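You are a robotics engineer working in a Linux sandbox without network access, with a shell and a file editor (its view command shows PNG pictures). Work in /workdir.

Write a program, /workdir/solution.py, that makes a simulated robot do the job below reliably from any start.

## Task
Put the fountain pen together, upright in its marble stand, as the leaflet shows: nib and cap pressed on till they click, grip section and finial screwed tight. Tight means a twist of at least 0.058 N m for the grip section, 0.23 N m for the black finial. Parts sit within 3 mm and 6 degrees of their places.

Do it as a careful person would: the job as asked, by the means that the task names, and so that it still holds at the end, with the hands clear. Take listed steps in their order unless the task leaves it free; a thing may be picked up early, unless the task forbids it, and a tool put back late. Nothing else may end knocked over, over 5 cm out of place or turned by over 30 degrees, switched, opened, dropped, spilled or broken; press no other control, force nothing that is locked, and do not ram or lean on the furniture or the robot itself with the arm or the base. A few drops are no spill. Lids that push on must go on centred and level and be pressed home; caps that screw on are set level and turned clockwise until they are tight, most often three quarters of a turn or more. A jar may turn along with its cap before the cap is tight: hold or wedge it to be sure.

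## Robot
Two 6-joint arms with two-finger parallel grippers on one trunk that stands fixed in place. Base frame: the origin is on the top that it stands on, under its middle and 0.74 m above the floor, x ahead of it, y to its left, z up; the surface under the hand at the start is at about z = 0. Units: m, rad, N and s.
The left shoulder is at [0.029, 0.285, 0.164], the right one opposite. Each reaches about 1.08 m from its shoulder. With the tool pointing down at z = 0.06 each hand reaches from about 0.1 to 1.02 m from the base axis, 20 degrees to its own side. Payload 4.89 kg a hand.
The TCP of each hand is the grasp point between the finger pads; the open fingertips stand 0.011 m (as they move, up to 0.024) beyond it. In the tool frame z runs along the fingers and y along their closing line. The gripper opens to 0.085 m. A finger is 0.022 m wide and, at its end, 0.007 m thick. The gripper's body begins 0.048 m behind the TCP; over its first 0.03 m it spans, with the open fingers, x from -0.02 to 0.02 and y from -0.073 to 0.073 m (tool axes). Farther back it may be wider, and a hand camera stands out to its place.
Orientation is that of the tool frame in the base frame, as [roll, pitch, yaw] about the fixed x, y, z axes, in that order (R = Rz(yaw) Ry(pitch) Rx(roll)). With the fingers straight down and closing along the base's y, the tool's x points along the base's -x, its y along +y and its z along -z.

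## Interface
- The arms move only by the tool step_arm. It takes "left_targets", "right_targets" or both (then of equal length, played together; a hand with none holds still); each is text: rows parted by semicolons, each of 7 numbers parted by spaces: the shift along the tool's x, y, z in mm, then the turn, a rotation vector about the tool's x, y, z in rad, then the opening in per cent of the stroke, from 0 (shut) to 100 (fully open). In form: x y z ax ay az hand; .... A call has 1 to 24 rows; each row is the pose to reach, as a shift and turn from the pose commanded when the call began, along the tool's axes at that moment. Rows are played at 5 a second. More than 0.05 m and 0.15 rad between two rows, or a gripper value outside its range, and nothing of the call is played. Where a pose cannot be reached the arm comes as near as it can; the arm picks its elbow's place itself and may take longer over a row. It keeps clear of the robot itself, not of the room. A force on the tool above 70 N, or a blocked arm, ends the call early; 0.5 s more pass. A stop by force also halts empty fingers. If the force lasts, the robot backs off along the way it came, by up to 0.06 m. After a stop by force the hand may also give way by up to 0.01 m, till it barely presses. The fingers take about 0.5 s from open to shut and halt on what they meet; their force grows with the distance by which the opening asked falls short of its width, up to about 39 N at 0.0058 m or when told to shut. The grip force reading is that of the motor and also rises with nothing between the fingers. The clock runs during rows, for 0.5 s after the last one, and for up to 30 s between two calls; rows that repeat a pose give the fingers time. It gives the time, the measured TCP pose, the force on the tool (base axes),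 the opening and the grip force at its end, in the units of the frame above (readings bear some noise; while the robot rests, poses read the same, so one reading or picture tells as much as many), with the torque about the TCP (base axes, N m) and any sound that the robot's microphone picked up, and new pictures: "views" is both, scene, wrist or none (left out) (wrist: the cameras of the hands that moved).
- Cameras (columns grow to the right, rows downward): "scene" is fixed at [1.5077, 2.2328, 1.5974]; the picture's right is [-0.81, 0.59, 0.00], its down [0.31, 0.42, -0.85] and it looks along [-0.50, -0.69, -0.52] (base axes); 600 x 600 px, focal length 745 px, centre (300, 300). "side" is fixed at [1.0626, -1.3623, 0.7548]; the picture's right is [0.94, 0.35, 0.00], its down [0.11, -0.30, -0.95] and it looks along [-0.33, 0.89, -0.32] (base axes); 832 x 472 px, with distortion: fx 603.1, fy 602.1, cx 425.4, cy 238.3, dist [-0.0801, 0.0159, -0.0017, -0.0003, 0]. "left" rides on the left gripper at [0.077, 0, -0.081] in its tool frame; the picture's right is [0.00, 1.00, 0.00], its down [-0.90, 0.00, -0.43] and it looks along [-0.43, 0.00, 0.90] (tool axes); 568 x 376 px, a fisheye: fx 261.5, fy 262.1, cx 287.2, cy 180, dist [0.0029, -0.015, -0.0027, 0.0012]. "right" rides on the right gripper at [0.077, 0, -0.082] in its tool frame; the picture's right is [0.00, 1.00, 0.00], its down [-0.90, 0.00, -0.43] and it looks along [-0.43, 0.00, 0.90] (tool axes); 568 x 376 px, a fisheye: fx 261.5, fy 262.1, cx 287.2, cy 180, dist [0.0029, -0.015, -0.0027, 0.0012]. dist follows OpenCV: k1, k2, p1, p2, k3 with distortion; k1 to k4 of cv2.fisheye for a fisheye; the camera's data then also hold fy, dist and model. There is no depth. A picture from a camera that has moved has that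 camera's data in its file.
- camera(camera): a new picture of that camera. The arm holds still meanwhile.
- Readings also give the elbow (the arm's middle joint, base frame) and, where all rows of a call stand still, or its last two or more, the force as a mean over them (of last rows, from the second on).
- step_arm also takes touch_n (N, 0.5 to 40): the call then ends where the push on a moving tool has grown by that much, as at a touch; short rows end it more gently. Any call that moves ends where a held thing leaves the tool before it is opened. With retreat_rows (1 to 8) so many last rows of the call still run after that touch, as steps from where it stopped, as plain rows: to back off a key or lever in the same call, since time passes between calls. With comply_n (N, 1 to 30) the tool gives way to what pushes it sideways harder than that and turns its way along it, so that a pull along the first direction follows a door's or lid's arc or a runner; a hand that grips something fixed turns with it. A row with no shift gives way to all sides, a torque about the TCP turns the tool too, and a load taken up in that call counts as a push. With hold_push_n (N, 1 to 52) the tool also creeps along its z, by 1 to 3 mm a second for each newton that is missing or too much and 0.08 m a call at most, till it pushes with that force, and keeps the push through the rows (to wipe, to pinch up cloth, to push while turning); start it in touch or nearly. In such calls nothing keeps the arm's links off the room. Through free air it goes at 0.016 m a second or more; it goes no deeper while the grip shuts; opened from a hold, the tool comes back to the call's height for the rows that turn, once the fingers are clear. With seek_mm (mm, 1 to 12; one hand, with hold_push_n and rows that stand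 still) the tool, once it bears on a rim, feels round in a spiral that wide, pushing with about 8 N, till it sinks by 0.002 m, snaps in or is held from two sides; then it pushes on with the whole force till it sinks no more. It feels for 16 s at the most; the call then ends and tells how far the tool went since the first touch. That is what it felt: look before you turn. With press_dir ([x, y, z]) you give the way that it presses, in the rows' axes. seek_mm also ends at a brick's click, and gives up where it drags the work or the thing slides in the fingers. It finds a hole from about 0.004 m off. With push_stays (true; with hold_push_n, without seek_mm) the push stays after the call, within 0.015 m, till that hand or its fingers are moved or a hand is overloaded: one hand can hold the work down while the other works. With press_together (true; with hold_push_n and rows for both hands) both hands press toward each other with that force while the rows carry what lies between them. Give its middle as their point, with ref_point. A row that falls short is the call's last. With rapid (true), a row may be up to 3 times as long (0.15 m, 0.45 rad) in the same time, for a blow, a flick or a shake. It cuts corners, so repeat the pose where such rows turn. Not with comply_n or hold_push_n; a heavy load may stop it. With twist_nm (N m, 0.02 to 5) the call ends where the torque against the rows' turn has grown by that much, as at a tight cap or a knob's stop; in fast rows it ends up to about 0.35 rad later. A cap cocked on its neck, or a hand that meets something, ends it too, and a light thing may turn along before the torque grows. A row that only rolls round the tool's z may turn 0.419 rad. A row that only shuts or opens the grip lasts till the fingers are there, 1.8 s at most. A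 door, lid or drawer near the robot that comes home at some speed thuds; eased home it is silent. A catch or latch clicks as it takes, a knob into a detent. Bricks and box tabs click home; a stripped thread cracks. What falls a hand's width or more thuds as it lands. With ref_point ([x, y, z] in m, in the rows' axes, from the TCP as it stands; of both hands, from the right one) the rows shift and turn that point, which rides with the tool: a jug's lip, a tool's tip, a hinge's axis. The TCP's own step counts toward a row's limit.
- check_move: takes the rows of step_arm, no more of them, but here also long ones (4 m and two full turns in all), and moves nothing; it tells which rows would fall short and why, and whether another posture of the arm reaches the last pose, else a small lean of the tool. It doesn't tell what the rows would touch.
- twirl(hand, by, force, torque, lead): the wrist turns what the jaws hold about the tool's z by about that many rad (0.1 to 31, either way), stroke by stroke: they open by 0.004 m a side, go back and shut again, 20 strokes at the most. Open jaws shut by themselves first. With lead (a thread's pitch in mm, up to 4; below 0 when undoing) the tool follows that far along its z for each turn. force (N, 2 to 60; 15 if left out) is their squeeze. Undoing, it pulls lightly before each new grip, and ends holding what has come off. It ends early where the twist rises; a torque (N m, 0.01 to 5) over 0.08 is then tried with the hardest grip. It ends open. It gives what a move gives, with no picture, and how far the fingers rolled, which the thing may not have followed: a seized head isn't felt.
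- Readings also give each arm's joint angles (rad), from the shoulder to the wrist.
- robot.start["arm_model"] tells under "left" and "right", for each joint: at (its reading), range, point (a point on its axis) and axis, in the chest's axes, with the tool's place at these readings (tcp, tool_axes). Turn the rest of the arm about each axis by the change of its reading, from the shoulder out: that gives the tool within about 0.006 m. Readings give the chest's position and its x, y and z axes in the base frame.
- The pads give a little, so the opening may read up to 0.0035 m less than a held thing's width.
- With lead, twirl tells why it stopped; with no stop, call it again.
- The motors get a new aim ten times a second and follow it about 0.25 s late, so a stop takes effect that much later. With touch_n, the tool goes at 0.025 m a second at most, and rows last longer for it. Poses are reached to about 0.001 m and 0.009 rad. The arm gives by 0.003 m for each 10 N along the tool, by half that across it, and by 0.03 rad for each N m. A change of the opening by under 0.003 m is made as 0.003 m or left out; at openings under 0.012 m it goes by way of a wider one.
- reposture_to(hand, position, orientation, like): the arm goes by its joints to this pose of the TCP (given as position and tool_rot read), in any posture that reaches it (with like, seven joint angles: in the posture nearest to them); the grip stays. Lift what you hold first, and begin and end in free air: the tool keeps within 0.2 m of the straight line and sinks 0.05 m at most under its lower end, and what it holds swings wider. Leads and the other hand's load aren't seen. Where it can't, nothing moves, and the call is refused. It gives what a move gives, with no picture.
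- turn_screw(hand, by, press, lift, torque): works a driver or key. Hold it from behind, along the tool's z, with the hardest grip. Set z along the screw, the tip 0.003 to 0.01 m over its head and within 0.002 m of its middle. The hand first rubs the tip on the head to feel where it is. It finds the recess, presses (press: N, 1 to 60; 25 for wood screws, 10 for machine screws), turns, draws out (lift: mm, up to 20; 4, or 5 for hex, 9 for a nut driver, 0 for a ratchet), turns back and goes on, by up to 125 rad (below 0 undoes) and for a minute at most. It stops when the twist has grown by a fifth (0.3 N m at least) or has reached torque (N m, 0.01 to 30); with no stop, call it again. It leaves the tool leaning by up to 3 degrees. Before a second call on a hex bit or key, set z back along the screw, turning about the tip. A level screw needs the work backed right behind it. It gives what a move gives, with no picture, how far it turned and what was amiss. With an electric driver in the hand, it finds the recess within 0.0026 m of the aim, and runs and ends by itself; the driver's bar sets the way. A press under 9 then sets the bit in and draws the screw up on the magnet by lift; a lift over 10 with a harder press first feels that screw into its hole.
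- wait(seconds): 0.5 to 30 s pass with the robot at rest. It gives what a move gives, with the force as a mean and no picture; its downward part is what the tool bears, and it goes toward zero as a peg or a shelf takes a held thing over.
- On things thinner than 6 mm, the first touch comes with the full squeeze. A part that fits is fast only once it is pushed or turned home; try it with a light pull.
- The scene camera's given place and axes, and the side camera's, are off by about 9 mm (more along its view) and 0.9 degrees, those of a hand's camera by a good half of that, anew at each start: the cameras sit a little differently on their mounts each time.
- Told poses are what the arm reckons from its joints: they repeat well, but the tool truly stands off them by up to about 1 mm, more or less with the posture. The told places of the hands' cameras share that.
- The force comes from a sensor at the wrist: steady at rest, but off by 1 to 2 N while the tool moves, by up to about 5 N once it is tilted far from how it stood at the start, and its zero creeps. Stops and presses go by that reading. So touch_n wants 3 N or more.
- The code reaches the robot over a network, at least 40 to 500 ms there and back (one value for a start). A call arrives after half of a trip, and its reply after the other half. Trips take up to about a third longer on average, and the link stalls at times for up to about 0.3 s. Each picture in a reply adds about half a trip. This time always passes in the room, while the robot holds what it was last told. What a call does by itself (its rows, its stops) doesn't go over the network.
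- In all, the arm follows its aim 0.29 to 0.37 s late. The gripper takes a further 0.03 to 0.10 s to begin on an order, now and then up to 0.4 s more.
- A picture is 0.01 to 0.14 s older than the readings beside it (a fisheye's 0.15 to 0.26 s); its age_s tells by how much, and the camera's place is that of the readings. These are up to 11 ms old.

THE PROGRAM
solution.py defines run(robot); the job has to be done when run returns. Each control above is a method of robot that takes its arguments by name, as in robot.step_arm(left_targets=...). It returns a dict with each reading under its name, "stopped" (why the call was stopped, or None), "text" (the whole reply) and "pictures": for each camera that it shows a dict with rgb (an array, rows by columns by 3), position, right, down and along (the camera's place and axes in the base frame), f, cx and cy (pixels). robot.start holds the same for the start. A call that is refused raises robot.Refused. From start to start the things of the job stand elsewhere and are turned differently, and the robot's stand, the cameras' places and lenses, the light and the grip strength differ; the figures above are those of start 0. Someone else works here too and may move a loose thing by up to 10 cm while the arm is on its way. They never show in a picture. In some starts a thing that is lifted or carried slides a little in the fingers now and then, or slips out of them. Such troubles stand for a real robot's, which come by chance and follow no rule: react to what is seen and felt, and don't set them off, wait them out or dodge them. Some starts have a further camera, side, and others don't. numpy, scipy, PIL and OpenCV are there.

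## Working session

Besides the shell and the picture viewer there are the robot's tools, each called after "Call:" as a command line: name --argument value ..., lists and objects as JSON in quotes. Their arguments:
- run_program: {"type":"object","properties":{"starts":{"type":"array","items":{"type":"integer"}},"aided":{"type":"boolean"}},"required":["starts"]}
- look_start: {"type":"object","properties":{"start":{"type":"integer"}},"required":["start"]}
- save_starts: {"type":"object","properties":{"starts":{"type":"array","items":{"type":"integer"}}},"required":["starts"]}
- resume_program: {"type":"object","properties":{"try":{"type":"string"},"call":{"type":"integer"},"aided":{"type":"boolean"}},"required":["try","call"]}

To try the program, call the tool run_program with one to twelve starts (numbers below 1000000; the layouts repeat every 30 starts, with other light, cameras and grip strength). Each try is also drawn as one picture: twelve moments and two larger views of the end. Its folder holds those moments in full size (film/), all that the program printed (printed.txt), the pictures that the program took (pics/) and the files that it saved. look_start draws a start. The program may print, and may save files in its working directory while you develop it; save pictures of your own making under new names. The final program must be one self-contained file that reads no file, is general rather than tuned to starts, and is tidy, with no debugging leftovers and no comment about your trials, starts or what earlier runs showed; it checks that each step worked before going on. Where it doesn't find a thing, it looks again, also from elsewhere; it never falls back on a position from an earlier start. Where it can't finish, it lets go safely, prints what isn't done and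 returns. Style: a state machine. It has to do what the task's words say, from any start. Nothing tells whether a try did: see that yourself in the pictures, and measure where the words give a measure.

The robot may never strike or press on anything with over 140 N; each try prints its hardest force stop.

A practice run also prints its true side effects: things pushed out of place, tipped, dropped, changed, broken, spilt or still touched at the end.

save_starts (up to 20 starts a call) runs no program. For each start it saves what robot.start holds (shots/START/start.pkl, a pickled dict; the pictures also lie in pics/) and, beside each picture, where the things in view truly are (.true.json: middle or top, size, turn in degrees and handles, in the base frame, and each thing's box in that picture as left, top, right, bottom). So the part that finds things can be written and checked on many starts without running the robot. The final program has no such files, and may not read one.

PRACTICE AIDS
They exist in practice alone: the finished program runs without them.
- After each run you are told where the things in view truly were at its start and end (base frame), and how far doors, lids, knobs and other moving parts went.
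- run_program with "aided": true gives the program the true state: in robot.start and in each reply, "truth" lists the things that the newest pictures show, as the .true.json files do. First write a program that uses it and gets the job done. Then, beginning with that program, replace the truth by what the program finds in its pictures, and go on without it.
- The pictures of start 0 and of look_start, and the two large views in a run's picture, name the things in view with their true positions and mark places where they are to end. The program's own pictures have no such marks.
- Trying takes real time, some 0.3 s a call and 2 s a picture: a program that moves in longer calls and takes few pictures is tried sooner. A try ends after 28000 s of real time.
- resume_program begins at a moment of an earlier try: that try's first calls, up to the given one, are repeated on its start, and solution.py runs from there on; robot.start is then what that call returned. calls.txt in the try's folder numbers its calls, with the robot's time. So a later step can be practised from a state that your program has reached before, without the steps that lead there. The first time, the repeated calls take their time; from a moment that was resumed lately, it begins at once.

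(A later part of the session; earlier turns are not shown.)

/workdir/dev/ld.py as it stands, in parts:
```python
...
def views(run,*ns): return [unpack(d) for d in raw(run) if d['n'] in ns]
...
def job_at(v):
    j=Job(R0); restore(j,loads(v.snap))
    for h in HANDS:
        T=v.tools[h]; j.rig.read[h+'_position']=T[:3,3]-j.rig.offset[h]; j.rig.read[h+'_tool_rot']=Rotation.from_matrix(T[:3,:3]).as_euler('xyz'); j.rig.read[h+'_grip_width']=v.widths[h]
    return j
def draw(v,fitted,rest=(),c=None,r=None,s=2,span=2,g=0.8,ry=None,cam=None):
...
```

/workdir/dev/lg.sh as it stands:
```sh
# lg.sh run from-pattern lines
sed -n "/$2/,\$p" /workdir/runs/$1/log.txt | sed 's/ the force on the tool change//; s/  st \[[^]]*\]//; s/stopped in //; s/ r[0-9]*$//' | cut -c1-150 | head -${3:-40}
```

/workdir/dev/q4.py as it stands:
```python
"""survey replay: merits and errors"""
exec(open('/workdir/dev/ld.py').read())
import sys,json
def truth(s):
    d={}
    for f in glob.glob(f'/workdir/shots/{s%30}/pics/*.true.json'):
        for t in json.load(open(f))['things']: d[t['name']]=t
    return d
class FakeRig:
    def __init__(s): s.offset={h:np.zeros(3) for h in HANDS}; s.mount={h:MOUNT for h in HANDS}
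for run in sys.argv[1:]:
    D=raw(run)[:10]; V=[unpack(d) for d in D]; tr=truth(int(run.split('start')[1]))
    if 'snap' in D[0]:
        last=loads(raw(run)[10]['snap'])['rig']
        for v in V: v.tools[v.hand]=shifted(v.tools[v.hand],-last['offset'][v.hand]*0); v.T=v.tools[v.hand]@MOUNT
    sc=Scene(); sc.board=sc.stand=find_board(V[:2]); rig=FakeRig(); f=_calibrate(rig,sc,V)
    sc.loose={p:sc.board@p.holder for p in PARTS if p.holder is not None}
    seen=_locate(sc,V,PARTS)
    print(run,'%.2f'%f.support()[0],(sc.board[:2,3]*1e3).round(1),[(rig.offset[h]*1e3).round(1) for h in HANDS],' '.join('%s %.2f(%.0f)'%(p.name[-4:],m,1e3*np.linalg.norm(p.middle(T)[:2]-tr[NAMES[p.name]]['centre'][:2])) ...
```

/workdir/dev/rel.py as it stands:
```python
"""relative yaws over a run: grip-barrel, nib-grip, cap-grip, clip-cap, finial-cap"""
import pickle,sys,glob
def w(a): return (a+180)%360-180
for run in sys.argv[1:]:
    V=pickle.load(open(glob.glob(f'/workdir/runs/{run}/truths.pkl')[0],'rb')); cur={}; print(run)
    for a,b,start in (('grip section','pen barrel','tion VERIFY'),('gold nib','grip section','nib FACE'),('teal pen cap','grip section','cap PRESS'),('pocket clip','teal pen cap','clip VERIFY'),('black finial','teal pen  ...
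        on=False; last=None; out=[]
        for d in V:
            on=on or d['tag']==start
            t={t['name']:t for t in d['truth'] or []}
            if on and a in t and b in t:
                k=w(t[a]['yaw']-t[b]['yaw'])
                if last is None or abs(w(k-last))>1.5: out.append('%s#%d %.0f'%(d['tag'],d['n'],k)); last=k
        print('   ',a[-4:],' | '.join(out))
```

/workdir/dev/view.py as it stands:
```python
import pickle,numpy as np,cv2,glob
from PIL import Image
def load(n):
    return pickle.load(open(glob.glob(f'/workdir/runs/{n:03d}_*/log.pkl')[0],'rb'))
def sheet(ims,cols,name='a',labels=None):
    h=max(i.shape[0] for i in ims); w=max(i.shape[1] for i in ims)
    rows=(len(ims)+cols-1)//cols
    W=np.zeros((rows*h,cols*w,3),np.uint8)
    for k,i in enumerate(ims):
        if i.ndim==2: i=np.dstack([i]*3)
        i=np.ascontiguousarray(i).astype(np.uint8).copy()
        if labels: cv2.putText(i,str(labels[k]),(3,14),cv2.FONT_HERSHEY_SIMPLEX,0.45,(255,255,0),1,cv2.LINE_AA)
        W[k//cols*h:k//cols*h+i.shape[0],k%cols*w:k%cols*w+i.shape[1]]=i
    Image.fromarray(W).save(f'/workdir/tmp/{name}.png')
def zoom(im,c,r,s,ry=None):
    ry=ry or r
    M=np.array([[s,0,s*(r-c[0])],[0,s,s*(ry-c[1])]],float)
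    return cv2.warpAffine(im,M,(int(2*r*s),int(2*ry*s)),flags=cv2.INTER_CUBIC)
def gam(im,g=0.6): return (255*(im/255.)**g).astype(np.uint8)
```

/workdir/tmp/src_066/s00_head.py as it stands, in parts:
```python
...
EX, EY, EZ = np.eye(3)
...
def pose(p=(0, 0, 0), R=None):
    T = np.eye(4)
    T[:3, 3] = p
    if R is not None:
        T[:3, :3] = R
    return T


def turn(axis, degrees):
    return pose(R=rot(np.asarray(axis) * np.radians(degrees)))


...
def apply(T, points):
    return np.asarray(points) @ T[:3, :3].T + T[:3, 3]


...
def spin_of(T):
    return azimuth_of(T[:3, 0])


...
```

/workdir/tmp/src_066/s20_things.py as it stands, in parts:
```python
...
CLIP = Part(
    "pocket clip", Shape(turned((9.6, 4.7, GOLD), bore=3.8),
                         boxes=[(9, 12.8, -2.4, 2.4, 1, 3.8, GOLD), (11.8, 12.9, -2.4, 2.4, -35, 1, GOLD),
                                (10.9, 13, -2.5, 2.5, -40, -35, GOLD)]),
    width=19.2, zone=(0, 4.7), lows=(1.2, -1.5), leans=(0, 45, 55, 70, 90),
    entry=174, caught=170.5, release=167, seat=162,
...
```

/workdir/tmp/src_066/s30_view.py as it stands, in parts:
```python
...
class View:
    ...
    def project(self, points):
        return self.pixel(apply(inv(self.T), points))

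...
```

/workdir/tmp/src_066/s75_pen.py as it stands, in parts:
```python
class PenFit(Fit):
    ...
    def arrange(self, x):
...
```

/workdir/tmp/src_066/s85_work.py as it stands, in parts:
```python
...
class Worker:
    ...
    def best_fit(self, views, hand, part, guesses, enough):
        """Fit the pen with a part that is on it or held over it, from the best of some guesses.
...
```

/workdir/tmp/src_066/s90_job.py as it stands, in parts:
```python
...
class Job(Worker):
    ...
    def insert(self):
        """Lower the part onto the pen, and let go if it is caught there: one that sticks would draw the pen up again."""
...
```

Call:
run_program --starts '[150,152,159,134,138,141,142,144,153,154,160,149]' --aided true

```text
start 150: the program ran to its end; ended at 1232 s after 536 calls; force stops 0; side effects: none; picture: runs/066_start150/film.png
truly, at the start (base frame, m): pen barrel middle [0.595, -0.12, 0.053], turned 90.0 degrees; ink cartridge middle [0.595, -0.2, 0.05], turned 90.0 degrees; gold band middle [0.495, -0.12, 0.024], turned 90.0 degrees; pocket clip middle [0.532, -0.096, 0.018], turned 49.0 degrees; grip section middle [0.581, 0.011, 0.016], turned 90.0 degrees; gold nib middle [0.428, 0.156, 0.014], turned 37.0 degrees; teal pen cap middle [0.525, 0.235, 0.019], turned 142.0 degrees; black finial middle [0.622, 0.122, 0.018], turned -46.0 degrees; marble pen stand middle [0.505, 0.0, 0.035], turned 90.0 degrees; fountain pen board middle [0.515, 0.0, 0.03], turned 90.0 degrees; fountain pen leaflet middle [0.239, 0.0, 0.133], turned 90.0 degrees
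truly, at the end (base frame, m): pen barrel middle [0.505, -0.001, 0.075], turned 91.0 degrees; ink cartridge middle [0.505, -0.001, 0.084], turned 95.0 degrees; gold band middle [0.505, -0.001, 0.104], turned 83.0 degrees; pocket clip middle [0.506, -0.001, 0.154], turned 89.0 degrees; grip section middle [0.505, -0.001, 0.121], turned -32.0 degrees; gold nib middle [0.505, -0.001, 0.146], turned 87.0 degrees; teal pen cap middle [0.505, -0.001, 0.145], turned -126.0 degrees; black finial middle [0.505, -0.001, 0.185], turned -49.0 degrees
The pen is put together.
calls 536 clock 1232 real 3350 {}

start 152: the program ran to its end; ended at 1202 s after 563 calls; force stops 0; side effects: none; picture: runs/066_start152/film.png
truly, at the start (base frame, m): pen barrel middle [0.545, -0.12, 0.053], turned 90.0 degrees; ink cartridge middle [0.545, -0.2, 0.05], turned 90.0 degrees; gold band middle [0.445, -0.12, 0.024], turned 90.0 degrees; pocket clip middle [0.579, 0.088, 0.018], turned 168.0 degrees; grip section middle [0.532, 0.005, 0.016], turned -11.0 degrees; gold nib middle [0.356, 0.203, 0.014], turned -41.0 degrees; teal pen cap middle [0.598, 0.164, 0.019], turned 45.0 degrees; black finial middle [0.453, 0.105, 0.018], turned -90.0 degrees; marble pen stand middle [0.455, 0.0, 0.035], turned 90.0 degrees; fountain pen board middle [0.465, 0.0, 0.03], turned 90.0 degrees; fountain pen leaflet middle [0.189, 0.0, 0.133], turned 90.0 degrees
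truly, at the end (base frame, m): pen barrel middle [0.455, 0.001, 0.075], turned 136.0 degrees; ink cartridge middle [0.456, 0.001, 0.084], turned 141.0 degrees; gold band middle [0.456, 0.001, 0.104], turned 137.0 degrees; pocket clip middle [0.457, 0.001, 0.154], turned 89.0 degrees; grip section middle [0.455, 0.001, 0.121], turned 99.0 degrees; teal pen cap middle [0.455, 0.001, 0.145], turned 158.0 degrees; black finial middle [0.455, 0.001, 0.185], turned -83.0 degrees
The pen is put together.
calls 563 clock 1202 real 3501 {}

start 159: the program ran to its end; ended at 1164 s after 549 calls; force stops 0; side effects: none; picture: runs/066_start159/film.png
truly, at the start (base frame, m): pen barrel middle [0.595, -0.12, 0.053], turned 90.0 degrees; ink cartridge middle [0.595, -0.2, 0.05], turned 90.0 degrees; gold band middle [0.495, -0.12, 0.024], turned 90.0 degrees; pocket clip middle [0.531, -0.181, 0.018], turned -58.0 degrees; grip section middle [0.423, 0.134, 0.016], turned 0.0 degrees; gold nib middle [0.428, 0.09, 0.014], turned -87.0 degrees; teal pen cap middle [0.631, 0.109, 0.019], turned -65.0 degrees; black finial middle [0.622, 0.263, 0.018], turned -17.0 degrees; marble pen stand middle [0.505, 0.0, 0.035], turned 90.0 degrees; fountain pen board middle [0.515, 0.0, 0.03], turned 90.0 degrees; fountain pen leaflet middle [0.239, 0.0, 0.133], turned 90.0 degrees
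truly, at the end (base frame, m): pen barrel middle [0.505, 0.0, 0.075], turned 131.0 degrees; ink cartridge middle [0.505, -0.001, 0.084], turned 135.0 degrees; gold band middle [0.505, -0.001, 0.104], turned 131.0 degrees; pocket clip middle [0.506, -0.001, 0.154], turned 90.0 degrees; grip section middle [0.505, -0.001, 0.121], turned -77.0 degrees; teal pen cap middle [0.505, -0.001, 0.145], turned -115.0 degrees; black finial middle [0.505, -0.001, 0.185], turned -20.0 degrees
The pen is put together.
calls 549 clock 1164 real 3283 {'tion SEARCH': 1}

start 134: the program ran to its end; ended at 1304 s after 549 calls; force stops 0; side effects: none; picture: runs/066_start134/film.png
truly, at the start (base frame, m): pen barrel middle [0.545, -0.12, 0.053], turned 90.0 degrees; ink cartridge middle [0.545, -0.2, 0.05], turned 90.0 degrees; gold band middle [0.445, -0.12, 0.024], turned 90.0 degrees; pocket clip middle [0.37, 0.251, 0.018], turned 113.0 degrees; grip section middle [0.497, 0.106, 0.016], turned -9.0 degrees; gold nib middle [0.482, 0.257, 0.014], turned -59.0 degrees; teal pen cap middle [0.555, -0.024, 0.019], turned 140.0 degrees; black finial middle [0.384, -0.04, 0.018], turned 125.0 degrees; marble pen stand middle [0.455, 0.0, 0.035], turned 90.0 degrees; fountain pen board middle [0.465, 0.0, 0.03], turned 90.0 degrees; fountain pen leaflet middle [0.189, 0.0, 0.133], turned 90.0 degrees
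truly, at the end (base frame, m): pen barrel middle [0.455, -0.001, 0.075], turned 100.0 degrees; ink cartridge middle [0.455, -0.001, 0.084], turned 86.0 degrees; pocket clip middle [0.457, 0.0, 0.154], turned 91.0 degrees; grip section middle [0.455, -0.001, 0.121], turned -71.0 degrees; teal pen cap middle [0.455, -0.001, 0.145], turned 108.0 degrees; black finial middle [0.455, -0.001, 0.185], turned 124.0 degrees
The pen is put together.
calls 549 clock 1304 real 3680 {}

start 138: the program ran to its end; ended at 1339 s after 583 calls; force stops 0; side effects: none; picture: runs/066_start138/film.png
truly, at the start (base frame, m): pen barrel middle [0.595, -0.12, 0.053], turned 90.0 degrees; ink cartridge middle [0.595, -0.2, 0.05], turned 90.0 degrees; gold band middle [0.495, -0.12, 0.024], turned 90.0 degrees; pocket clip middle [0.66, 0.21, 0.018], turned 123.0 degrees; grip section middle [0.434, 0.053, 0.016], turned 15.0 degrees; gold nib middle [0.678, 0.072, 0.014], turned 61.0 degrees; teal pen cap middle [0.423, 0.224, 0.019], turned 7.0 degrees; black finial middle [0.551, 0.27, 0.018], turned 0.0 degrees; marble pen stand middle [0.505, 0.0, 0.035], turned 90.0 degrees; fountain pen board middle [0.515, 0.0, 0.03], turned 90.0 degrees; fountain pen leaflet middle [0.239, 0.0, 0.133], turned 90.0 degrees
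truly, at the end (base frame, m): pen barrel middle [0.505, 0.0, 0.075], turned 94.0 degrees; ink cartridge middle [0.505, 0.0, 0.084], turned 106.0 degrees; gold band middle [0.506, -0.001, 0.104], turned 94.0 degrees; pocket clip middle [0.507, 0.0, 0.154], turned 89.0 degrees; grip section middle [0.505, 0.0, 0.121], turned -77.0 degrees; gold nib middle [0.505, 0.0, 0.146], turned 91.0 degrees; teal pen cap middle [0.505, 0.0, 0.145], turned -164.0 degrees; black finial middle [0.505, 0.0, 0.185], turned -16.0 degrees
The pen is put together.
calls 583 clock 1338 real 3860 {}

start 141: the program ran to its end; ended at 1381 s after 615 calls; force stops 0; side effects: none; picture: runs/066_start141/film.png
truly, at the start (base frame, m): pen barrel middle [0.545, -0.12, 0.053], turned 90.0 degrees; ink cartridge middle [0.545, -0.2, 0.05], turned 90.0 degrees; gold band middle [0.445, -0.12, 0.024], turned 90.0 degrees; pocket clip middle [0.391, 0.003, 0.018], turned 102.0 degrees; grip section middle [0.544, 0.062, 0.016], turned 87.0 degrees; gold nib middle [0.449, 0.259, 0.014], turned 47.0 degrees; teal pen cap middle [0.36, 0.142, 0.019], turned 13.0 degrees; black finial middle [0.624, 0.021, 0.018], turned 90.0 degrees; marble pen stand middle [0.455, 0.0, 0.035], turned 90.0 degrees; fountain pen board middle [0.465, 0.0, 0.03], turned 90.0 degrees
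truly, at the end (base frame, m): pen barrel middle [0.455, 0.0, 0.075], turned 120.0 degrees; ink cartridge middle [0.454, 0.0, 0.084], turned 114.0 degrees; gold band middle [0.455, 0.0, 0.104], turned 120.0 degrees; pocket clip middle [0.456, 0.0, 0.154], turned 90.0 degrees; grip section middle [0.455, 0.0, 0.121], turned -18.0 degrees; gold nib middle [0.455, 0.0, 0.146], turned 94.0 degrees; teal pen cap middle [0.455, 0.0, 0.145], turned 119.0 degrees; black finial middle [0.455, 0.0, 0.185], turned 80.0 degrees
The pen is put together.
calls 615 clock 1381 real 3625 {'clip SHOVE': 1, 'clip LAY_DOWN': 1, 'clip SEARCH': 1, 'clip RECOVER': 1}

start 142: the program ran to its end; ended at 1199 s after 547 calls; force stops 0; side effects: none; picture: runs/066_start142/film.png
truly, at the start (base frame, m): pen barrel middle [0.545, -0.12, 0.053], turned 90.0 degrees; ink cartridge middle [0.545, -0.2, 0.05], turned 90.0 degrees; gold band middle [0.445, -0.12, 0.024], turned 90.0 degrees; pocket clip middle [0.378, -0.17, 0.018], turned -68.0 degrees; grip section middle [0.506, -0.118, 0.016], turned 70.0 degrees; gold nib middle [0.544, -0.162, 0.014], turned 2.0 degrees; teal pen cap middle [0.546, 0.093, 0.019], turned 82.0 degrees; black finial middle [0.58, 0.012, 0.018], turned 117.0 degrees; marble pen stand middle [0.455, 0.0, 0.035], turned 90.0 degrees; fountain pen board middle [0.465, 0.0, 0.03], turned 90.0 degrees
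truly, at the end (base frame, m): pen barrel middle [0.455, 0.0, 0.075], turned 83.0 degrees; ink cartridge middle [0.455, 0.0, 0.084], turned 86.0 degrees; gold band middle [0.455, 0.001, 0.104], turned 83.0 degrees; pocket clip middle [0.456, 0.0, 0.154], turned 91.0 degrees; grip section middle [0.455, 0.0, 0.121], turned -81.0 degrees; teal pen cap middle [0.455, 0.0, 0.145], turned 44.0 degrees; black finial middle [0.455, 0.0, 0.185], turned 121.0 degrees
The pen is put together.
calls 547 clock 1199 real 3401 {}

start 144: the program ran to its end; ended at 1073 s after 500 calls; force stops 0; side effects: none; picture: runs/066_start144/film.png
truly, at the start (base frame, m): pen barrel middle [0.595, -0.12, 0.053], turned 90.0 degrees; ink cartridge middle [0.595, -0.2, 0.05], turned 90.0 degrees; gold band middle [0.495, -0.12, 0.024], turned 90.0 degrees; pocket clip middle [0.417, -0.174, 0.018], turned 65.0 degrees; grip section middle [0.459, -0.239, 0.016], turned -39.0 degrees; gold nib middle [0.557, 0.071, 0.014], turned 60.0 degrees; teal pen cap middle [0.556, 0.153, 0.019], turned -150.0 degrees; black finial middle [0.4, -0.052, 0.018], turned 18.0 degrees; marble pen stand middle [0.505, 0.0, 0.035], turned 90.0 degrees; fountain pen board middle [0.515, 0.0, 0.03], turned 90.0 degrees; fountain pen leaflet middle [0.239, 0.0, 0.133], turned 90.0 degrees
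truly, at the end (base frame, m): pen barrel middle [0.504, 0.0, 0.075], turned 118.0 degrees; ink cartridge middle [0.505, 0.0, 0.084], turned 112.0 degrees; gold band middle [0.505, 0.0, 0.104], turned 117.0 degrees; pocket clip middle [0.506, 0.0, 0.154], turned 91.0 degrees; grip section middle [0.504, 0.0, 0.121], turned -76.0 degrees; teal pen cap middle [0.505, 0.0, 0.145], turned -165.0 degrees; black finial middle [0.505, 0.0, 0.185], turned -2.0 degrees
The pen is put together.
calls 500 clock 1073 real 3080 {}

start 153: the program ran to its end; ended at 1136 s after 579 calls; force stops 0; side effects: none; picture: runs/066_start153/film.png
truly, at the start (base frame, m): pen barrel middle [0.545, -0.17, 0.053], turned 90.0 degrees; ink cartridge middle [0.545, -0.25, 0.05], turned 90.0 degrees; gold band middle [0.445, -0.17, 0.024], turned 90.0 degrees; pocket clip middle [0.495, 0.201, 0.018], turned 68.0 degrees; grip section middle [0.549, 0.022, 0.016], turned -28.0 degrees; gold nib middle [0.453, 0.214, 0.014], turned -46.0 degrees; teal pen cap middle [0.548, 0.205, 0.019], turned -32.0 degrees; black finial middle [0.617, 0.124, 0.018], turned 87.0 degrees; marble pen stand middle [0.455, -0.05, 0.035], turned 90.0 degrees; fountain pen board middle [0.465, -0.05, 0.03], turned 90.0 degrees; fountain pen leaflet middle [0.189, -0.05, 0.133], turned 90.0 degrees
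truly, at the end (base frame, m): pen barrel middle [0.455, -0.05, 0.075], turned 154.0 degrees; ink cartridge middle [0.455, -0.05, 0.084], turned 157.0 degrees; gold band middle [0.456, -0.05, 0.104], turned 153.0 degrees; pocket clip middle [0.457, -0.05, 0.154], turned 89.0 degrees; grip section middle [0.455, -0.05, 0.121], turned 118.0 degrees; teal pen cap middle [0.455, -0.05, 0.145], turned 86.0 degrees; black finial middle [0.455, -0.05, 0.185], turned 83.0 degrees
The pen is put together.
calls 579 clock 1136 real 3207 {'nial LAY_DOWN': 1}

start 154: the program ran to its end; ended at 1221 s after 581 calls; force stops 0; side effects: none; picture: runs/066_start154/film.png
truly, at the start (base frame, m): pen barrel middle [0.595, -0.07, 0.053], turned 90.0 degrees; ink cartridge middle [0.595, -0.15, 0.05], turned 90.0 degrees; gold band middle [0.495, -0.07, 0.024], turned 90.0 degrees; pocket clip middle [0.681, -0.102, 0.008], turned 96.0 degrees; grip section middle [0.588, 0.115, 0.016], turned 3.0 degrees; gold nib middle [0.655, -0.064, 0.014], turned 47.0 degrees; teal pen cap middle [0.668, 0.219, 0.019], turned -71.0 degrees; black finial middle [0.574, 0.148, 0.018], turned 124.0 degrees; marble pen stand middle [0.505, 0.05, 0.035], turned 90.0 degrees; fountain pen board middle [0.515, 0.05, 0.03], turned 90.0 degrees; fountain pen leaflet middle [0.239, 0.05, 0.133], turned 90.0 degrees
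truly, at the end (base frame, m): pen barrel middle [0.505, 0.05, 0.075], turned -127.0 degrees; ink cartridge middle [0.504, 0.049, 0.084], turned -127.0 degrees; gold band middle [0.506, 0.05, 0.104], turned -123.0 degrees; pocket clip middle [0.507, 0.05, 0.154], turned 92.0 degrees; grip section middle [0.505, 0.05, 0.121], turned 117.0 degrees; teal pen cap middle [0.505, 0.05, 0.145], turned -169.0 degrees; black finial middle [0.505, 0.05, 0.185], turned 97.0 degrees
The pen is put together.
calls 581 clock 1221 real 3524 {}

start 160: the program ran to its end; ended at 1210 s after 581 calls; force stops 0; side effects: none; picture: runs/066_start160/film.png
truly, at the start (base frame, m): pen barrel middle [0.545, -0.07, 0.053], turned 90.0 degrees; ink cartridge middle [0.545, -0.15, 0.05], turned 90.0 degrees; gold band middle [0.445, -0.07, 0.024], turned 90.0 degrees; pocket clip middle [0.471, -0.134, 0.018], turned 142.0 degrees; grip section middle [0.392, 0.005, 0.016], turned 20.0 degrees; gold nib middle [0.404, -0.113, 0.014], turned 65.0 degrees; teal pen cap middle [0.549, 0.325, 0.019], turned 122.0 degrees; black finial middle [0.379, 0.293, 0.018], turned 53.0 degrees; marble pen stand middle [0.455, 0.05, 0.035], turned 90.0 degrees; fountain pen board middle [0.465, 0.05, 0.03], turned 90.0 degrees; fountain pen leaflet middle [0.189, 0.05, 0.133], turned 90.0 degrees
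truly, at the end (base frame, m): pen barrel middle [0.455, 0.05, 0.075], turned -152.0 degrees; ink cartridge middle [0.455, 0.05, 0.084], turned -149.0 degrees; gold band middle [0.455, 0.05, 0.104], turned -152.0 degrees; pocket clip middle [0.457, 0.05, 0.154], turned 90.0 degrees; grip section middle [0.455, 0.05, 0.121], turned 45.0 degrees; gold nib middle [0.455, 0.05, 0.146], turned 91.0 degrees; teal pen cap middle [0.455, 0.05, 0.145], turned -106.0 degrees; black finial middle [0.455, 0.05, 0.185], turned 58.0 degrees
The pen is put together.
calls 581 clock 1210 real 3380 {'cap LAY_DOWN': 1}

start 149: the program ran to its end; ended at 1221 s after 550 calls; force stops 0; side effects: none; picture: runs/066_start149/film.png
truly, at the start (base frame, m): pen barrel middle [0.595, -0.02, 0.053], turned 90.0 degrees; ink cartridge middle [0.595, -0.1, 0.05], turned 90.0 degrees; gold band middle [0.495, -0.02, 0.024], turned 90.0 degrees; pocket clip middle [0.451, 0.381, 0.018], turned 2.0 degrees; grip section middle [0.477, -0.141, 0.016], turned 5.0 degrees; gold nib middle [0.498, 0.232, 0.014], turned 63.0 degrees; teal pen cap middle [0.514, 0.31, 0.019], turned -159.0 degrees; black finial middle [0.588, 0.37, 0.018], turned -135.0 degrees; marble pen stand middle [0.505, 0.1, 0.035], turned 90.0 degrees; fountain pen board middle [0.515, 0.1, 0.03], turned 90.0 degrees; fountain pen leaflet middle [0.239, 0.1, 0.133], turned 90.0 degrees
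truly, at the end (base frame, m): pen barrel middle [0.505, 0.099, 0.075], turned -147.0 degrees; ink cartridge middle [0.505, 0.1, 0.084], turned -146.0 degrees; gold band middle [0.504, 0.1, 0.104], turned -149.0 degrees; pocket clip middle [0.506, 0.099, 0.154], turned 89.0 degrees; grip section middle [0.505, 0.099, 0.121], turned 67.0 degrees; teal pen cap middle [0.505, 0.099, 0.145], turned 74.0 degrees; black finial middle [0.505, 0.099, 0.185], turned -142.0 degrees
The pen is put together.
calls 550 clock 1221 real 3428 {'nib LAY_DOWN': 1}
```

```bash
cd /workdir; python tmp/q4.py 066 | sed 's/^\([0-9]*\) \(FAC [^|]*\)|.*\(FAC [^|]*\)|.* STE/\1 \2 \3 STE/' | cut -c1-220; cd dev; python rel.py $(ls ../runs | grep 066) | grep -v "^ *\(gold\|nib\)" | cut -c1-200
```

```text
134 FAC 1  FAC 1/-30>1/-1  STE 1/-1 VER 1/-1 HOL 1/-1 SCR 1/-2 REF 0/-3>0/1 SCR -1/1>-2/0 SQU -5/-4>0/1
138 FAC 0  FAC 0/-17>0/1  STE 0/1 VER 0/0 HOL 0/0 SCR 0/0 REF 0/0>0/-4>0/-1 SCR 0/-1 SQU -1/-3>1/-1
141 FAC 0  FAC 4/12>4/0  STE 4/0 VER 4/2 HOL 4/2 SCR 4/2 REF 4/1 SCR 4/1 SQU -10/-14>4/0
142 FAC 0  FAC 0/-120>0/2  STE 0/2 VER 0/14 HOL 0/14 SCR 0/13 REF 1/13>1/1 SCR 1/1 SQU 2/1
144 FAC 2  FAC 2/0  STE 2/0 VER 2/1 HOL 2/1 SCR 2/-2 REF 2/-2>2/2 SCR 2/2 SQU 3/1
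149 FAC -1  FAC -1/1  STE -1/1 VER -1/1 HOL -1/1 SCR 0/1 REF 0/2 SCR 0/2 SQU 0/2>-2/-1
150 FAC 0  FAC 0/10>0/0  STE 0/0 VER 1/2 HOL 1/2 SCR 1/3>1/2 REF 0/2 SCR 0/2 SQU -13/-12>-3/-1
152 FAC 0  FAC 0/-30>0/-1  STE 0/-1 VER 0/4 HOL 0/4 SCR 0/4 REF 1/5>1/-3>2/-1 SCR 2/-1>2/0 SQU 5/2>2/-1
153 FAC 1  FAC 1/-30>1/1  STE 1/1 VER 0/0 HOL 0/0 SCR 0/0 REF 1/1 SCR 1/1 SQU 2/1>2/1>-1/-1
154 FAC 0  FAC 0/17>0/0  STE 0/0 VER 4/8 HOL 4/8 SCR 4/8 REF 5/9>5/4>5/2 SCR 5/2 SQU 10/6>5/2
159 FAC 0  FAC 0/1>0/0  STE 0/0 VER 0/-1 HOL 0/-1 SCR 0/0 REF 1/1>2/4 SCR 2/4>2/5 SQU 2/4>-2/0
160 FAC 0  FAC 0/2>0/1  STE 0/1 VER 1/5 HOL 1/5 SCR 1/5 REF 1/5>2/5>2/1 SCR 2/1 SQU 6/5>1/0
066_start134
    tion tion VERIFY#149 -173 | tion SCREW#196 133 | nib FIND#223 -172
     cap cap PRESS#323 -180
    clip clip VERIFY#363 -49 | clip FACE#382 -20 | nial REFACE#483 -17
    nial nial VERIFY#426 16 | nial REFACE#465 -63 | nial SCREW#505 -145 | nial SQUARE#531 16
066_start138
    tion tion VERIFY#146 -167 | tion SCREW#184 141 | nib FIND#216 -172
     cap cap PRESS#322 -87
    clip clip VERIFY#362 -122 | clip FACE#390 -104 | nial REFACE#491 -109 | nial REFACE#508 -106
    nial nial VERIFY#439 145 | nial REFACE#475 64 | nial SCREW#535 -17 | nial SQUARE#560 148
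066_start141
    tion tion VERIFY#150 -134 | tion SCREW#187 177 | nib FIND#217 -138
     cap cap PRESS#321 137
    clip clip VERIFY#408 -16 | clip FACE#456 -29
    nial nial VERIFY#499 -30 | nial REFACE#537 -110 | nial SCREW#560 168 | nial SQUARE#589 -39
066_start142
    tion tion VERIFY#154 -164 | tion SCREW#195 145 | nib FIND#228 -164
     cap cap PRESS#328 125
    clip clip VERIFY#370 -72 | clip FACE#391 50 | nial VERIFY#433 61 | nial REFACE#492 48
    nial nial VERIFY#433 69 | nial REFACE#474 -10 | nial SCREW#518 -90 | nial SQUARE#544 77
066_start144
    tion tion VERIFY#148 165 | tion SCREW#186 115 | nib FIND#218 167
     cap cap PRESS#307 -89
    clip clip VERIFY#348 -104 | nial SCREW#409 -106 | nial REFACE#447 -102 | nial SQUARE#497 -104
    nial nial VERIFY#397 -176 | nial REFACE#432 104 | nial SCREW#474 22 | nial SQUARE#497 163
066_start149
    tion tion VERIFY#152 -136 | tion SCREW#196 174 | nib FIND#229 -147
     cap cap PRESS#344 6
    clip clip VERIFY#389 16
    nial nial VERIFY#440 140 | nial REFACE#475 59 | nial SCREW#505 -25 | nial SQUARE#529 144
066_start150
    tion tion VERIFY#143 -126 | tion SCREW#188 -175 | nib FIND#215 -123
     cap cap PRESS#304 -94
    clip clip VERIFY#352 -136 | clip FACE#376 -146 | nial SCREW#434 -144
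    nial nial VERIFY#422 77 | nial REFACE#458 -3 | nial SCREW#484 -82 | nial SQUARE#512 78
066_start152
    tion tion VERIFY#147 -25 | tion SCREW#183 -75 | nib FIND#215 -37
     cap cap PRESS#314 59
    clip clip VERIFY#356 -95 | clip FACE#373 -66 | nial VERIFY#412 -61 | nial REFACE#473 -70 | nial REFACE#494 -68
    nial nial VERIFY#412 115 | nial REFACE#455 34 | nial SCREW#522 -46 | nial SQUARE#545 119
066_start153
    tion tion VERIFY#166 -35 | tion SCREW#206 -88 | nib FIND#233 -36
     cap cap PRESS#324 -31
    clip clip VERIFY#364 -28 | clip FACE#393 3
    nial nial VERIFY#446 1 | nial REFACE#481 -80 | nial SCREW#508 -160 | nial SQUARE#530 -3
066_start154
    tion tion VERIFY#145 -116 | tion SCREW#192 -167 | nib FIND#219 -120 | nial VERIFY#432 -116
     cap cap PRESS#317 73
    clip clip VERIFY#367 -79 | clip FACE#391 -96 | nial VERIFY#432 -92 | nial REFACE#491 -96 | nial REFACE#508 -98
    nial nial VERIFY#432 -84 | nial REFACE#476 -144 | nial SCREW#531 156 | nial SQUARE#560 -93
066_start159
    tion tion VERIFY#149 154 | tion SCREW#195 104 | nib FIND#223 153
     cap cap PRESS#314 -39
    clip clip VERIFY#359 -156 | nial VERIFY#422 -158 | nial REFACE#482 -155
    nial nial VERIFY#422 95 | nial REFACE#464 13 | nial SCREW#507 -68 | nial SQUARE#530 95
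066_start160
    tion tion VERIFY#158 -144 | tion SCREW#207 164 | nib FIND#240 -163
     cap cap PRESS#350 -152
    clip clip VERIFY#396 -161 | nial VERIFY#454 -159 | nial REFACE#509 -163
    nial nial VERIFY#454 160 | nial REFACE#491 79 | nial SCREW#537 -2 | nial SQUARE#565 164
```

```bash
cd /workdir; for r in runs/066*; do echo $r $(grep -c "^nial REFACE" $r/log.txt) $(grep -c "^nial SQUARE" $r/log.txt) $(grep -c "^nib FACE" $r/log.txt) $(grep -c "^clip FACE" $r/log.txt); grep -E "TROUBLE|SHORT|pop|thud|crack|left the|slid" $r/log.txt | cut -c1-170; done
```

```text
runs/066_start134 2 2 2 2
runs/066_start138 3 2 2 2
runs/066_start141 1 2 2 3
  TROUBLE the right jaws shut to 5.6 mm, not 19.2
runs/066_start142 2 1 2 2
runs/066_start144 2 1 2 1
runs/066_start149 1 2 2 1
runs/066_start150 1 2 2 2
runs/066_start152 3 2 2 2
runs/066_start153 1 4 2 2
runs/066_start154 3 2 2 2
runs/066_start159 2 2 2 2
runs/066_start160 2 2 2 2
```

```bash
cd /workdir; bash dev/lg.sh 066_start141 "^clip FIND" 62 | cut -c1-170; python tmp/q4.py 066_start141 | cut -c1-400
```

```text
clip FIND #334 t711
  seen clip 0.68(1)
clip PICK #339 t724
clip SHOVE #339 t724
  #352 row 16 (right hand):  F[0.3, -0.1, 0.1] T[-0.01, 0.04, 0.02] w0.0
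clip FIND #355 t774
  seen clip 0.74(1)
clip PICK #360 t788
  grasp left 1.1 None open 14
  w4.8
clip LAY_DOWN #367 t806
clip FIND #371 t817
  seen nial 0.87(1), clip 0.26(17)
clip SEARCH #377 t834
  seen nial 0.87(2), clip 0.87(1)
clip FIND #379 t840
  seen nial 0.85(1), clip 0.68(1)
clip PICK #383 t849
  grasp right 3.2 (70.0, 0.0, -0.0015, 0.008) open 28
  w19.2
clip CARRY #390 t869
clip ALIGN #394 t883
  fit #396 0.71/135 all 0.79 [  0.5  -0.1 230.2] tilt 1.5 spin 10 dhold [ 0.5  0.6 -0.5] 1 st [-0.3  0.3] TRUE z190 t1 y8.0
clip ALIGN #398 t890
  fit #400 0.67/104 all 0.76 [  1.4   0.4 179. ] tilt 1.0 spin 10 dhold [ 0.1  0.1 -0. ] 1 st [-0.3  0.4] TRUE z139 t0 y9.0
clip INSERT #404 t896
clip VERIFY #407 t901
  fit #409 0.67/75 all 0.81 [  0.2   0.2 161.8] tilt 0.9 spin 9 TRUE z122 t0 y10.0
clip FACE #409 t901
  fit #416 0.86/152 all 0.81 [ -0.3   0.1 162. ] tilt 0.2 spin 10 TRUE z122 t0 y10.0
  fit #421 0.83/37 all 0.79 [ -0.1   0.2 161.6] tilt 0.4 spin 10 TRUE z122 t0 y10.0
  TROUBLE the right jaws shut to 5.6 mm, not 19.2
clip RECOVER #431 t961
clip VERIFY #431 t961
  fit #437 0.90/185 all 0.87 [ -0.4  -0.2 162.1] tilt 0.2 spin 11 TRUE z122 t0 y12.0
clip FACE #437 t982
  fit #444 0.82/137 all 0.80 [ -0.4  -0.2 162.1] tilt 0.2 spin 12 TRUE z122 t0 y12.0
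  fit #447 0.84/139 all 0.81 [ -0.4  -0.2 162. ] tilt 0.4 spin 12 TRUE z122 t0 y12.0
clip FACE #454 t1025
  fit #457 0.84/142 all 0.80 [ -0.5  -0.1 161.9] tilt 0.2 spin 1 TRUE z122 t0 y0.0
clip NEXT #457 t1027
nial FIND #457 t1027
  seen nial 0.86(1)
nial PICK #464 t1052
  grasp left 3.0 (0.0, 0.0, 0.003, 0.011) open 27
  w18.4
nial CARRY #471 t1070
nial ALIGN #473 t1080
  fit #475 0.78/58 all 0.80 [ -0.1   0.7 188.8] tilt 0.2 spin 0 dhold [ 0.6  1.1 -1. ] 0 st [0.4 0.5] TRUE z190 t0 y1.0
nial ALIGN #477 t1085
  fit #479 0.87/66 all 0.82 [ -0.6  -0.2 179.9] tilt 0.6 spin -0 dhold [-0.1 -0.1  0.4] 0 st [0.2 0.1] TRUE z180 t0 y0.0
nial STEADY #486 t1095
  fit #489 0.87/105 all 0.80 [ 0.2  0.1 97.9] tilt 0.4 spin -50 TRUE z98 t0 y29.0
nial INSERT #493 t1107
nial VERIFY #498 t1115
  fit #500 0.63/74 all 0.75 [  0.1  -0.  172.5] tilt 0.2 spin -0 TRUE z173 t0 y0.0
nial HOLD #500 t1115
  fit #506 0.47/45 all 0.74 [  0.1  -0.  172.6] tilt 0.1 spin -0 TRUE z173 t0 y0.0
nial SCREW #514 t1148
  fit #516 0.55/59 all 0.66 [  0.1   0.3 173.1] tilt 0.9 spin 0 TRUE z173 t0 y0.0
nial REFACE #534 t1192
  fit #538 0.71/180 all 0.71 [ -0.6   0.4 161.9] tilt 0.4 spin -2 TRUE z122 t0 y1.0
141 FAC 0 | FIN 0 ALI 0 VER 1 PRE 1 | FIN 0 | FIN 0 | FIN 0 ALI 0 VER 0 FAC 0/10 VER 4 FAC 4/12>4/0 | FIN 4/0 ALI 4/0 STE 4/0 VER 4/2 HOL 4/2 SCR 4/2 REF 4/1 SCR 4/1 SQU -10/-14>4/0
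```

```bash
cd /workdir; for n in 154 159 152 138; do echo == $n; bash dev/lg.sh 066_start$n "^nial STEADY" 40 | grep -v "^  #" | cut -c1-140; done
```

```text
== 154
nial STEADY #418 t901
  fit #421 0.82/112 all 0.79 [-0.2  0.1 98.4] tilt 1.1 spin 30 TRUE z98 t0 y-264.0
nial INSERT #426 t915
nial VERIFY #431 t923
  fit #433 0.83/97 all 0.82 [  0.2   0.1 173.2] tilt 0.3 spin -20 TRUE z173 t0 y16.0
nial HOLD #433 t923
  fit #439 0.83/115 all 0.81 [  0.2   0.1 173.2] tilt 0.0 spin -20 TRUE z173 t0 y16.0
nial SCREW #448 t955
  fit #450 0.76/120 all 0.75 [  0.    0.2 172.8] tilt 0.4 spin -20 TRUE z173 t0 y16.0
nial REFACE #475 t1008
  fit #477 0.82/84 all 0.77 [ -0.2  -0.4 162.2] tilt 0.5 spin 6 TRUE z122 t1 y9.0
  fit #480 0.82/78 all 0.74 [  0.3  -0.5 162.5] tilt 1.1 spin 7 TRUE z122 t1 y9.0
nial REFACE #490 t1038
  fit #492 0.86/114 all 0.75 [  0.5  -0.6 162.4] tilt 0.7 spin 2 TRUE z122 t1 y4.0
  fit #495 0.86/114 all 0.75 [  0.5  -0.6 162.5] tilt 0.9 spin 2 TRUE z122 t1 y4.0
nial REFACE #507 t1062
  fit #509 0.86/112 all 0.76 [  0.6  -0.5 162.4] tilt 0.7 spin 1 TRUE z122 t1 y2.0
nial SCREW #510 t1070
  fit #512 0.70/109 all 0.76 [ -0.3   0.  170.6] tilt 0.2 spin -0 TRUE z171 t1 y-44.0
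nial SCREW #530 t1114
  fit #532 0.60/92 all 0.74 [ -0.1   0.1 167.9] tilt 0.5 spin 0 TRUE z169 t1 y-104.0
nial TIGHTEN #551 t1153
nial SQUARE #557 t1169
  fit #561 0.82/144 all 0.82 [ -0.4   0.1 162.4] tilt 0.3 spin 4 TRUE z122 t0 y6.0
  fit #564 0.80/95 all 0.81 [ -0.1  -0.  167. ] tilt 0.4 spin -0 TRUE z167 t0 y12.0
nial SQUARE #576 t1206
  fit #579 0.82/151 all 0.83 [ -0.3   0.  162.3] tilt 0.5 spin 0 TRUE z122 t0 y2.0
nial NEXT #579 t1208
 FINISH #579 t1208
== 159
nial STEADY #409 t857
  fit #412 0.83/111 all 0.80 [-0.   0.4 97.9] tilt 0.2 spin 30 TRUE z98 t0 y-203.0
nial INSERT #416 t868
nial VERIFY #421 t876
  fit #423 0.68/79 all 0.77 [  0.1   0.1 172.6] tilt 0.4 spin 0 TRUE z173 t0 y-108.0
nial HOLD #423 t876
  fit #429 0.66/70 all 0.78 [ -0.1   0.1 172.8] tilt 0.1 spin 0 TRUE z173 t0 y-108.0
nial SCREW #437 t906
  fit #439 0.63/65 all 0.71 [  0.    0.1 173. ] tilt 0.6 spin 0 TRUE z173 t0 y-107.0
nial REFACE #461 t954
  fit #465 0.77/178 all 0.74 [ -0.9   0.6 161.7] tilt 0.4 spin -3 TRUE z122 t0 y1.0
  fit #469 0.78/107 all 0.69 [ -0.   -0.4 162. ] tilt 1.0 spin -6 TRUE z122 t0 y1.0
nial REFACE #479 t1000
  fit #483 0.80/214 all 0.73 [ -0.9   0.9 161.7] tilt 0.4 spin -0 TRUE z122 t0 y4.0
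nial SCREW #485 t1025
  fit #487 0.53/53 all 0.72 [ -0.6   0.9 170.3] tilt 0.3 spin 0 TRUE z171 t0 y-189.0
nial SCREW #506 t1069
  fit #508 0.55/60 all 0.71 [ -0.1   0.4 167.6] tilt 1.6 spin 0 TRUE z168 t0 y-269.0
nial TIGHTEN #520 t1099
nial SQUARE #526 t1114
  fit #531 0.87/107 all 0.82 [ -0.4  -0.2 161.8] tilt 0.2 spin 5 TRUE z122 t0 y4.0
  fit #534 0.76/100 all 0.81 [  0.   0. 167.] tilt 0.6 spin 0 TRUE z167 t0 y-106.0
nial SQUARE #544 t1149
  fit #547 0.89/111 all 0.82 [ -0.5  -0.2 161.9] tilt 0.4 spin 1 TRUE z122 t0 y0.0
nial NEXT #547 t1150
 FINISH #547 t1150
== 152
nial STEADY #396 t840
  fit #400 0.83/81 all 0.77 [-0.1  0.3 98.1] tilt 0.2 spin -50 TRUE z98 t0 y65.0
nial INSERT #406 t857
nial VERIFY #411 t865
  fit #413 0.71/80 all 0.78 [ -0.2   0.1 172.6] tilt 0.2 spin -0 TRUE z173 t0 y-180.0
nial HOLD #413 t865
  fit #419 0.73/75 all 0.80 [ -0.    0.1 172.8] tilt 0.5 spin 0 TRUE z173 t0 y-180.0
nial SCREW #431 t902
  fit #433 0.68/71 all 0.73 [ -0.1  -0.2 172.8] tilt 0.3 spin 0 TRUE z173 t0 y-180.0
nial REFACE #452 t947
  fit #456 0.83/208 all 0.80 [ -0.2  -0.7 161.8] tilt 0.1 spin 8 TRUE z122 t0 y5.0
  fit #460 0.83/115 all 0.75 [  0.4   0.2 162.1] tilt 0.5 spin 9 TRUE z122 t0 y5.0
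nial REFACE #470 t993
  fit #474 0.81/187 all 0.79 [ -0.1  -0.2 161.8] tilt 0.2 spin -3 TRUE z122 t0 y-3.0
  fit #478 0.79/111 all 0.73 [  0.2   0.3 162. ] tilt 0.5 spin -3 TRUE z122 t0 y-3.0
nial REFACE #491 t1035
  fit #495 0.85/188 all 0.80 [ -0.   -0.2 161.7] tilt 0.2 spin 0 TRUE z122 t0 y-1.0
nial SCREW #497 t1059
  fit #499 0.74/75 all 0.76 [ -0.5  -0.8 170.4] tilt 0.3 spin -0 TRUE z171 t0 y-259.0
nial SCREW #521 t1107
  fit #523 0.62/61 all 0.74 [ -0.1   0.  167. ] tilt 0.7 spin 0 TRUE z169 t0 y22.0
nial TIGHTEN #536 t1139
nial SQUARE #542 t1155
  fit #546 0.92/109 all 0.82 [ -0.1  -0.2 161.9] tilt 0.4 spin 3 TRUE z122 t0 y2.0
  fit #549 0.85/110 all 0.83 [ -0.3  -0.1 167. ] tilt 0.1 spin 0 TRUE z167 t0 y-170.0
nial SQUARE #557 t1186
  fit #560 0.93/114 all 0.83 [ -0.2  -0.1 161.9] tilt 0.3 spin -1 TRUE z122 t0 y-1.0
nial NEXT #560 t1188
 FINISH #560 t1188
== 138
nial STEADY #416 t938
  fit #420 0.81/103 all 0.75 [ 0.1 -0.  98.4] tilt 0.4 spin 30 TRUE z98 t0 y-255.0
nial INSERT #433 t965
nial VERIFY #438 t974
  fit #440 0.75/88 all 0.77 [ -0.1   0.3 172.5] tilt 0.8 spin -20 TRUE z173 t0 y-110.0
nial HOLD #440 t974
  fit #446 0.79/88 all 0.81 [  0.1   0.1 172.7] tilt 0.1 spin -20 TRUE z173 t0 y-110.0
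nial SCREW #452 t1007
  fit #454 0.70/79 all 0.76 [ -0.5  -0.6 172.8] tilt 0.5 spin -20 TRUE z173 t0 y-110.0
nial REFACE #472 t1054
  fit #476 0.81/204 all 0.77 [ -0.2  -0.7 161.7] tilt 0.2 spin 4 TRUE z122 t0 y0.0
  fit #480 0.78/106 all 0.74 [  0.2  -0.2 161.9] tilt 0.4 spin 4 TRUE z122 t1 y0.0
nial REFACE #488 t1103
  fit #492 0.80/210 all 0.77 [ -0.    0.  161.8] tilt 0.4 spin -3 TRUE z122 t1 y-4.0
  fit #496 0.80/88 all 0.74 [  0.3   0.6 162. ] tilt 0.7 spin -4 TRUE z122 t1 y-4.0
nial REFACE #505 t1146
  fit #509 0.79/220 all 0.77 [ -0.1  -0.1 161.8] tilt 0.3 spin -1 TRUE z122 t0 y-1.0
nial SCREW #511 t1173
  fit #513 0.69/77 all 0.77 [ -0.6  -0.8 170.4] tilt 0.4 spin -0 TRUE z171 t0 y-191.0
nial SCREW #534 t1225
  fit #536 0.50/57 all 0.69 [ -0.2  -0.2 167.2] tilt 0.7 spin 0 TRUE z168 t1 y88.0
nial TIGHTEN #550 t1260
nial SQUARE #556 t1275
  fit #561 0.83/109 all 0.79 [ -0.2   0.  161.9] tilt 0.3 spin -2 TRUE z122 t0 y-3.0
  fit #564 0.83/113 all 0.80 [  0.1   0.  167. ] tilt 0.6 spin 0 TRUE z167 t0 y-108.0
nial SQUARE #577 t1320
  fit #580 0.82/106 all 0.78 [ -0.2   0.2 162. ] tilt 0.2 spin -1 TRUE z122 t0 y-1.0
nial NEXT #580 t1322
 FINISH #580 t1322
```

```bash
cd /workdir/dev; cat > ../tmp/q7.py <<'E'
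import sys; sys.path.insert(0,'/workdir/dev')
from ld import *
ims=[]
for run,n in (('066_start138',476),('066_start159',465),('066_start152',456),('066_start154',477)):
    V=views(run,n-1,n); j=job_at(V[1]); hand=j.hand
    f=j.best_fit(V,hand,CLIP,[pose(CLIP.seat*EZ)@turn(EZ,s) for s in(0,15,-15)],1)
    print(run,hand,spin_of(f.pen[CLIP]),f.pen[CLIP][:3,3]*1e3,(f.x.reshape(-1,6)[[0,1,-2,-1]]*1e3).round(1).tolist())
    for v,(cam,fit,rest) in zip(V,f.arrange(f.x)):
        v2=v.T; v.T=cam; c=v.project(apply(f.axis,[0,0,0.152])); v.T=v2
        ims.append(draw(v,fit,rest,c,75,3.2,2,1.0,cam=cam))
sheet(ims,4,'o')
V=views('066_start141',420,421); j=job_at(V[1]); f=j.best_fit(V,j.hand,CLIP,[j.scene.pen[CLIP]],0.6); print(j.hand,(f.x.reshape(-1,6)[[0,1,-2,-1]]*1e3).round(1),[v.T[:3,3] for v in V],f.axis[:3,3],j.scene.pen[CLIP][:3,3])
V=views('066_start141',415,416); j=job_at(V[1]); f=j.best_fit(V,j.hand,CLIP,[j.scene.pen[CLIP]],0.6); print(j.hand,(f.x.reshape(-1,6)[[0,1,-2,-1]]*1e3).round(1),[v.T[:3,3] for v in V],f.axis[:3,3])
E
python ../tmp/q7.py; sed -n '405,432p' ../runs/066_start141/calls.txt | tr '\n' ';'
```

```text
066_start138 right 3.892024815532409 [ -0.1739  -0.6963 161.6618] [[-0.3, 0.8, 0.0, 0.0, -0.2, 1.9], [0.0, 0.1, -0.0, 2.5, -6.2, 0.0], [0.7, 1.1, -0.5, -0.5, 0.6, -0.3], [0.0, 0.1, -0.0, -0.3, 0.1, 0.4]]
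066_start159 left -2.5965819934124417 [ -0.837    0.4778 161.7527] [[-0.4, -0.5, 0.2, 0.0, -0.0, -1.3], [0.0, -0.0, 0.0, 1.9, 0.3, -0.0], [-0.0, 0.1, -0.0, -0.3, -0.2, -0.2], [-0.5, 1.1, -0.9, -0.7, -0.4, -0.0]]
066_start152 right 7.662962936541857 [ -0.2003  -0.576  161.7162] [[-0.2, 0.8, 0.1, -0.3, -0.0, -0.4], [0.1, 0.2, -0.0, 3.1, 1.7, 0.0], [0.7, 1.2, -0.6, -0.5, 0.6, -0.0], [0.0, 0.1, -0.1, -0.6, 0.3, -0.1]]
066_start154 left 6.441297634488779 [ -0.2153  -0.3798 162.2073] [[0.2, -0.2, 0.5, 0.2, -0.2, 0.3], [0.0, 0.0, 0.0, 5.8, -5.5, -0.0], [0.1, 0.0, 0.0, -0.1, 0.6, 0.1], [-0.6, 0.7, -0.2, -0.1, -0.7, 0.5]]
right [[ 0.3 -0.4  0.3  0.  -0.2 -1.4]
 [-0.   0.  -0.  -5.2 -3.7 -0. ]
 [ 0.6 -0.8  0.1  3.2  2.3  1.6]
 [-0.   0.   0.  -0.1 -0.1 -0.2]] [array([0.2368, 0.2928, 0.5987]), array([ 0.3917, -0.042 ,  0.3015])] [ 0.4554 -0.0013  0.0093] [0.    0.    0.162]
right [[-0.3 -0.6 -0.1 -0.3 -0.4 -1.1]
 [ 0.   0.1 -0.  -2.7  0.1  0. ]
 [ 0.1  0.1 -0.6 -0.1 -0.5  0.6]
 [ 0.  -0.   0.   0.2  1.2  0.1]] [array([0.5499, 0.046 , 0.1796]), array([ 0.3905, -0.0406,  0.303 ])] [ 0.455  -0.0008  0.0089]
405 898.1 s step_arm;406 899.5 s step_arm;407 901.4 s step_arm;408 901.7 s camera;409 902.1 s camera;410 909.7 s step_arm;411 911.7 s step_arm;412 917.1 s step_arm;413 924.0 s step_arm;414 926.4 s step_arm;415 926.7 s camera;416 927.2 s camera;417 941.7 s step_arm;418 944.4 s step_arm;419 946.1 s step_arm;420 946.4 s camera;421 946.8 s camera;422 948.9 s step_arm;423 950.0 s step_arm;424 951.0 s step_arm;425 952.1 s step_arm;426 953.2 s step_arm;427 954.3 s step_arm;428 956.2 s step_arm;429 957.6 s step_arm;430 959.5 s step_arm;431 961.4 s step_arm;432 966.8 s step_arm;
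```

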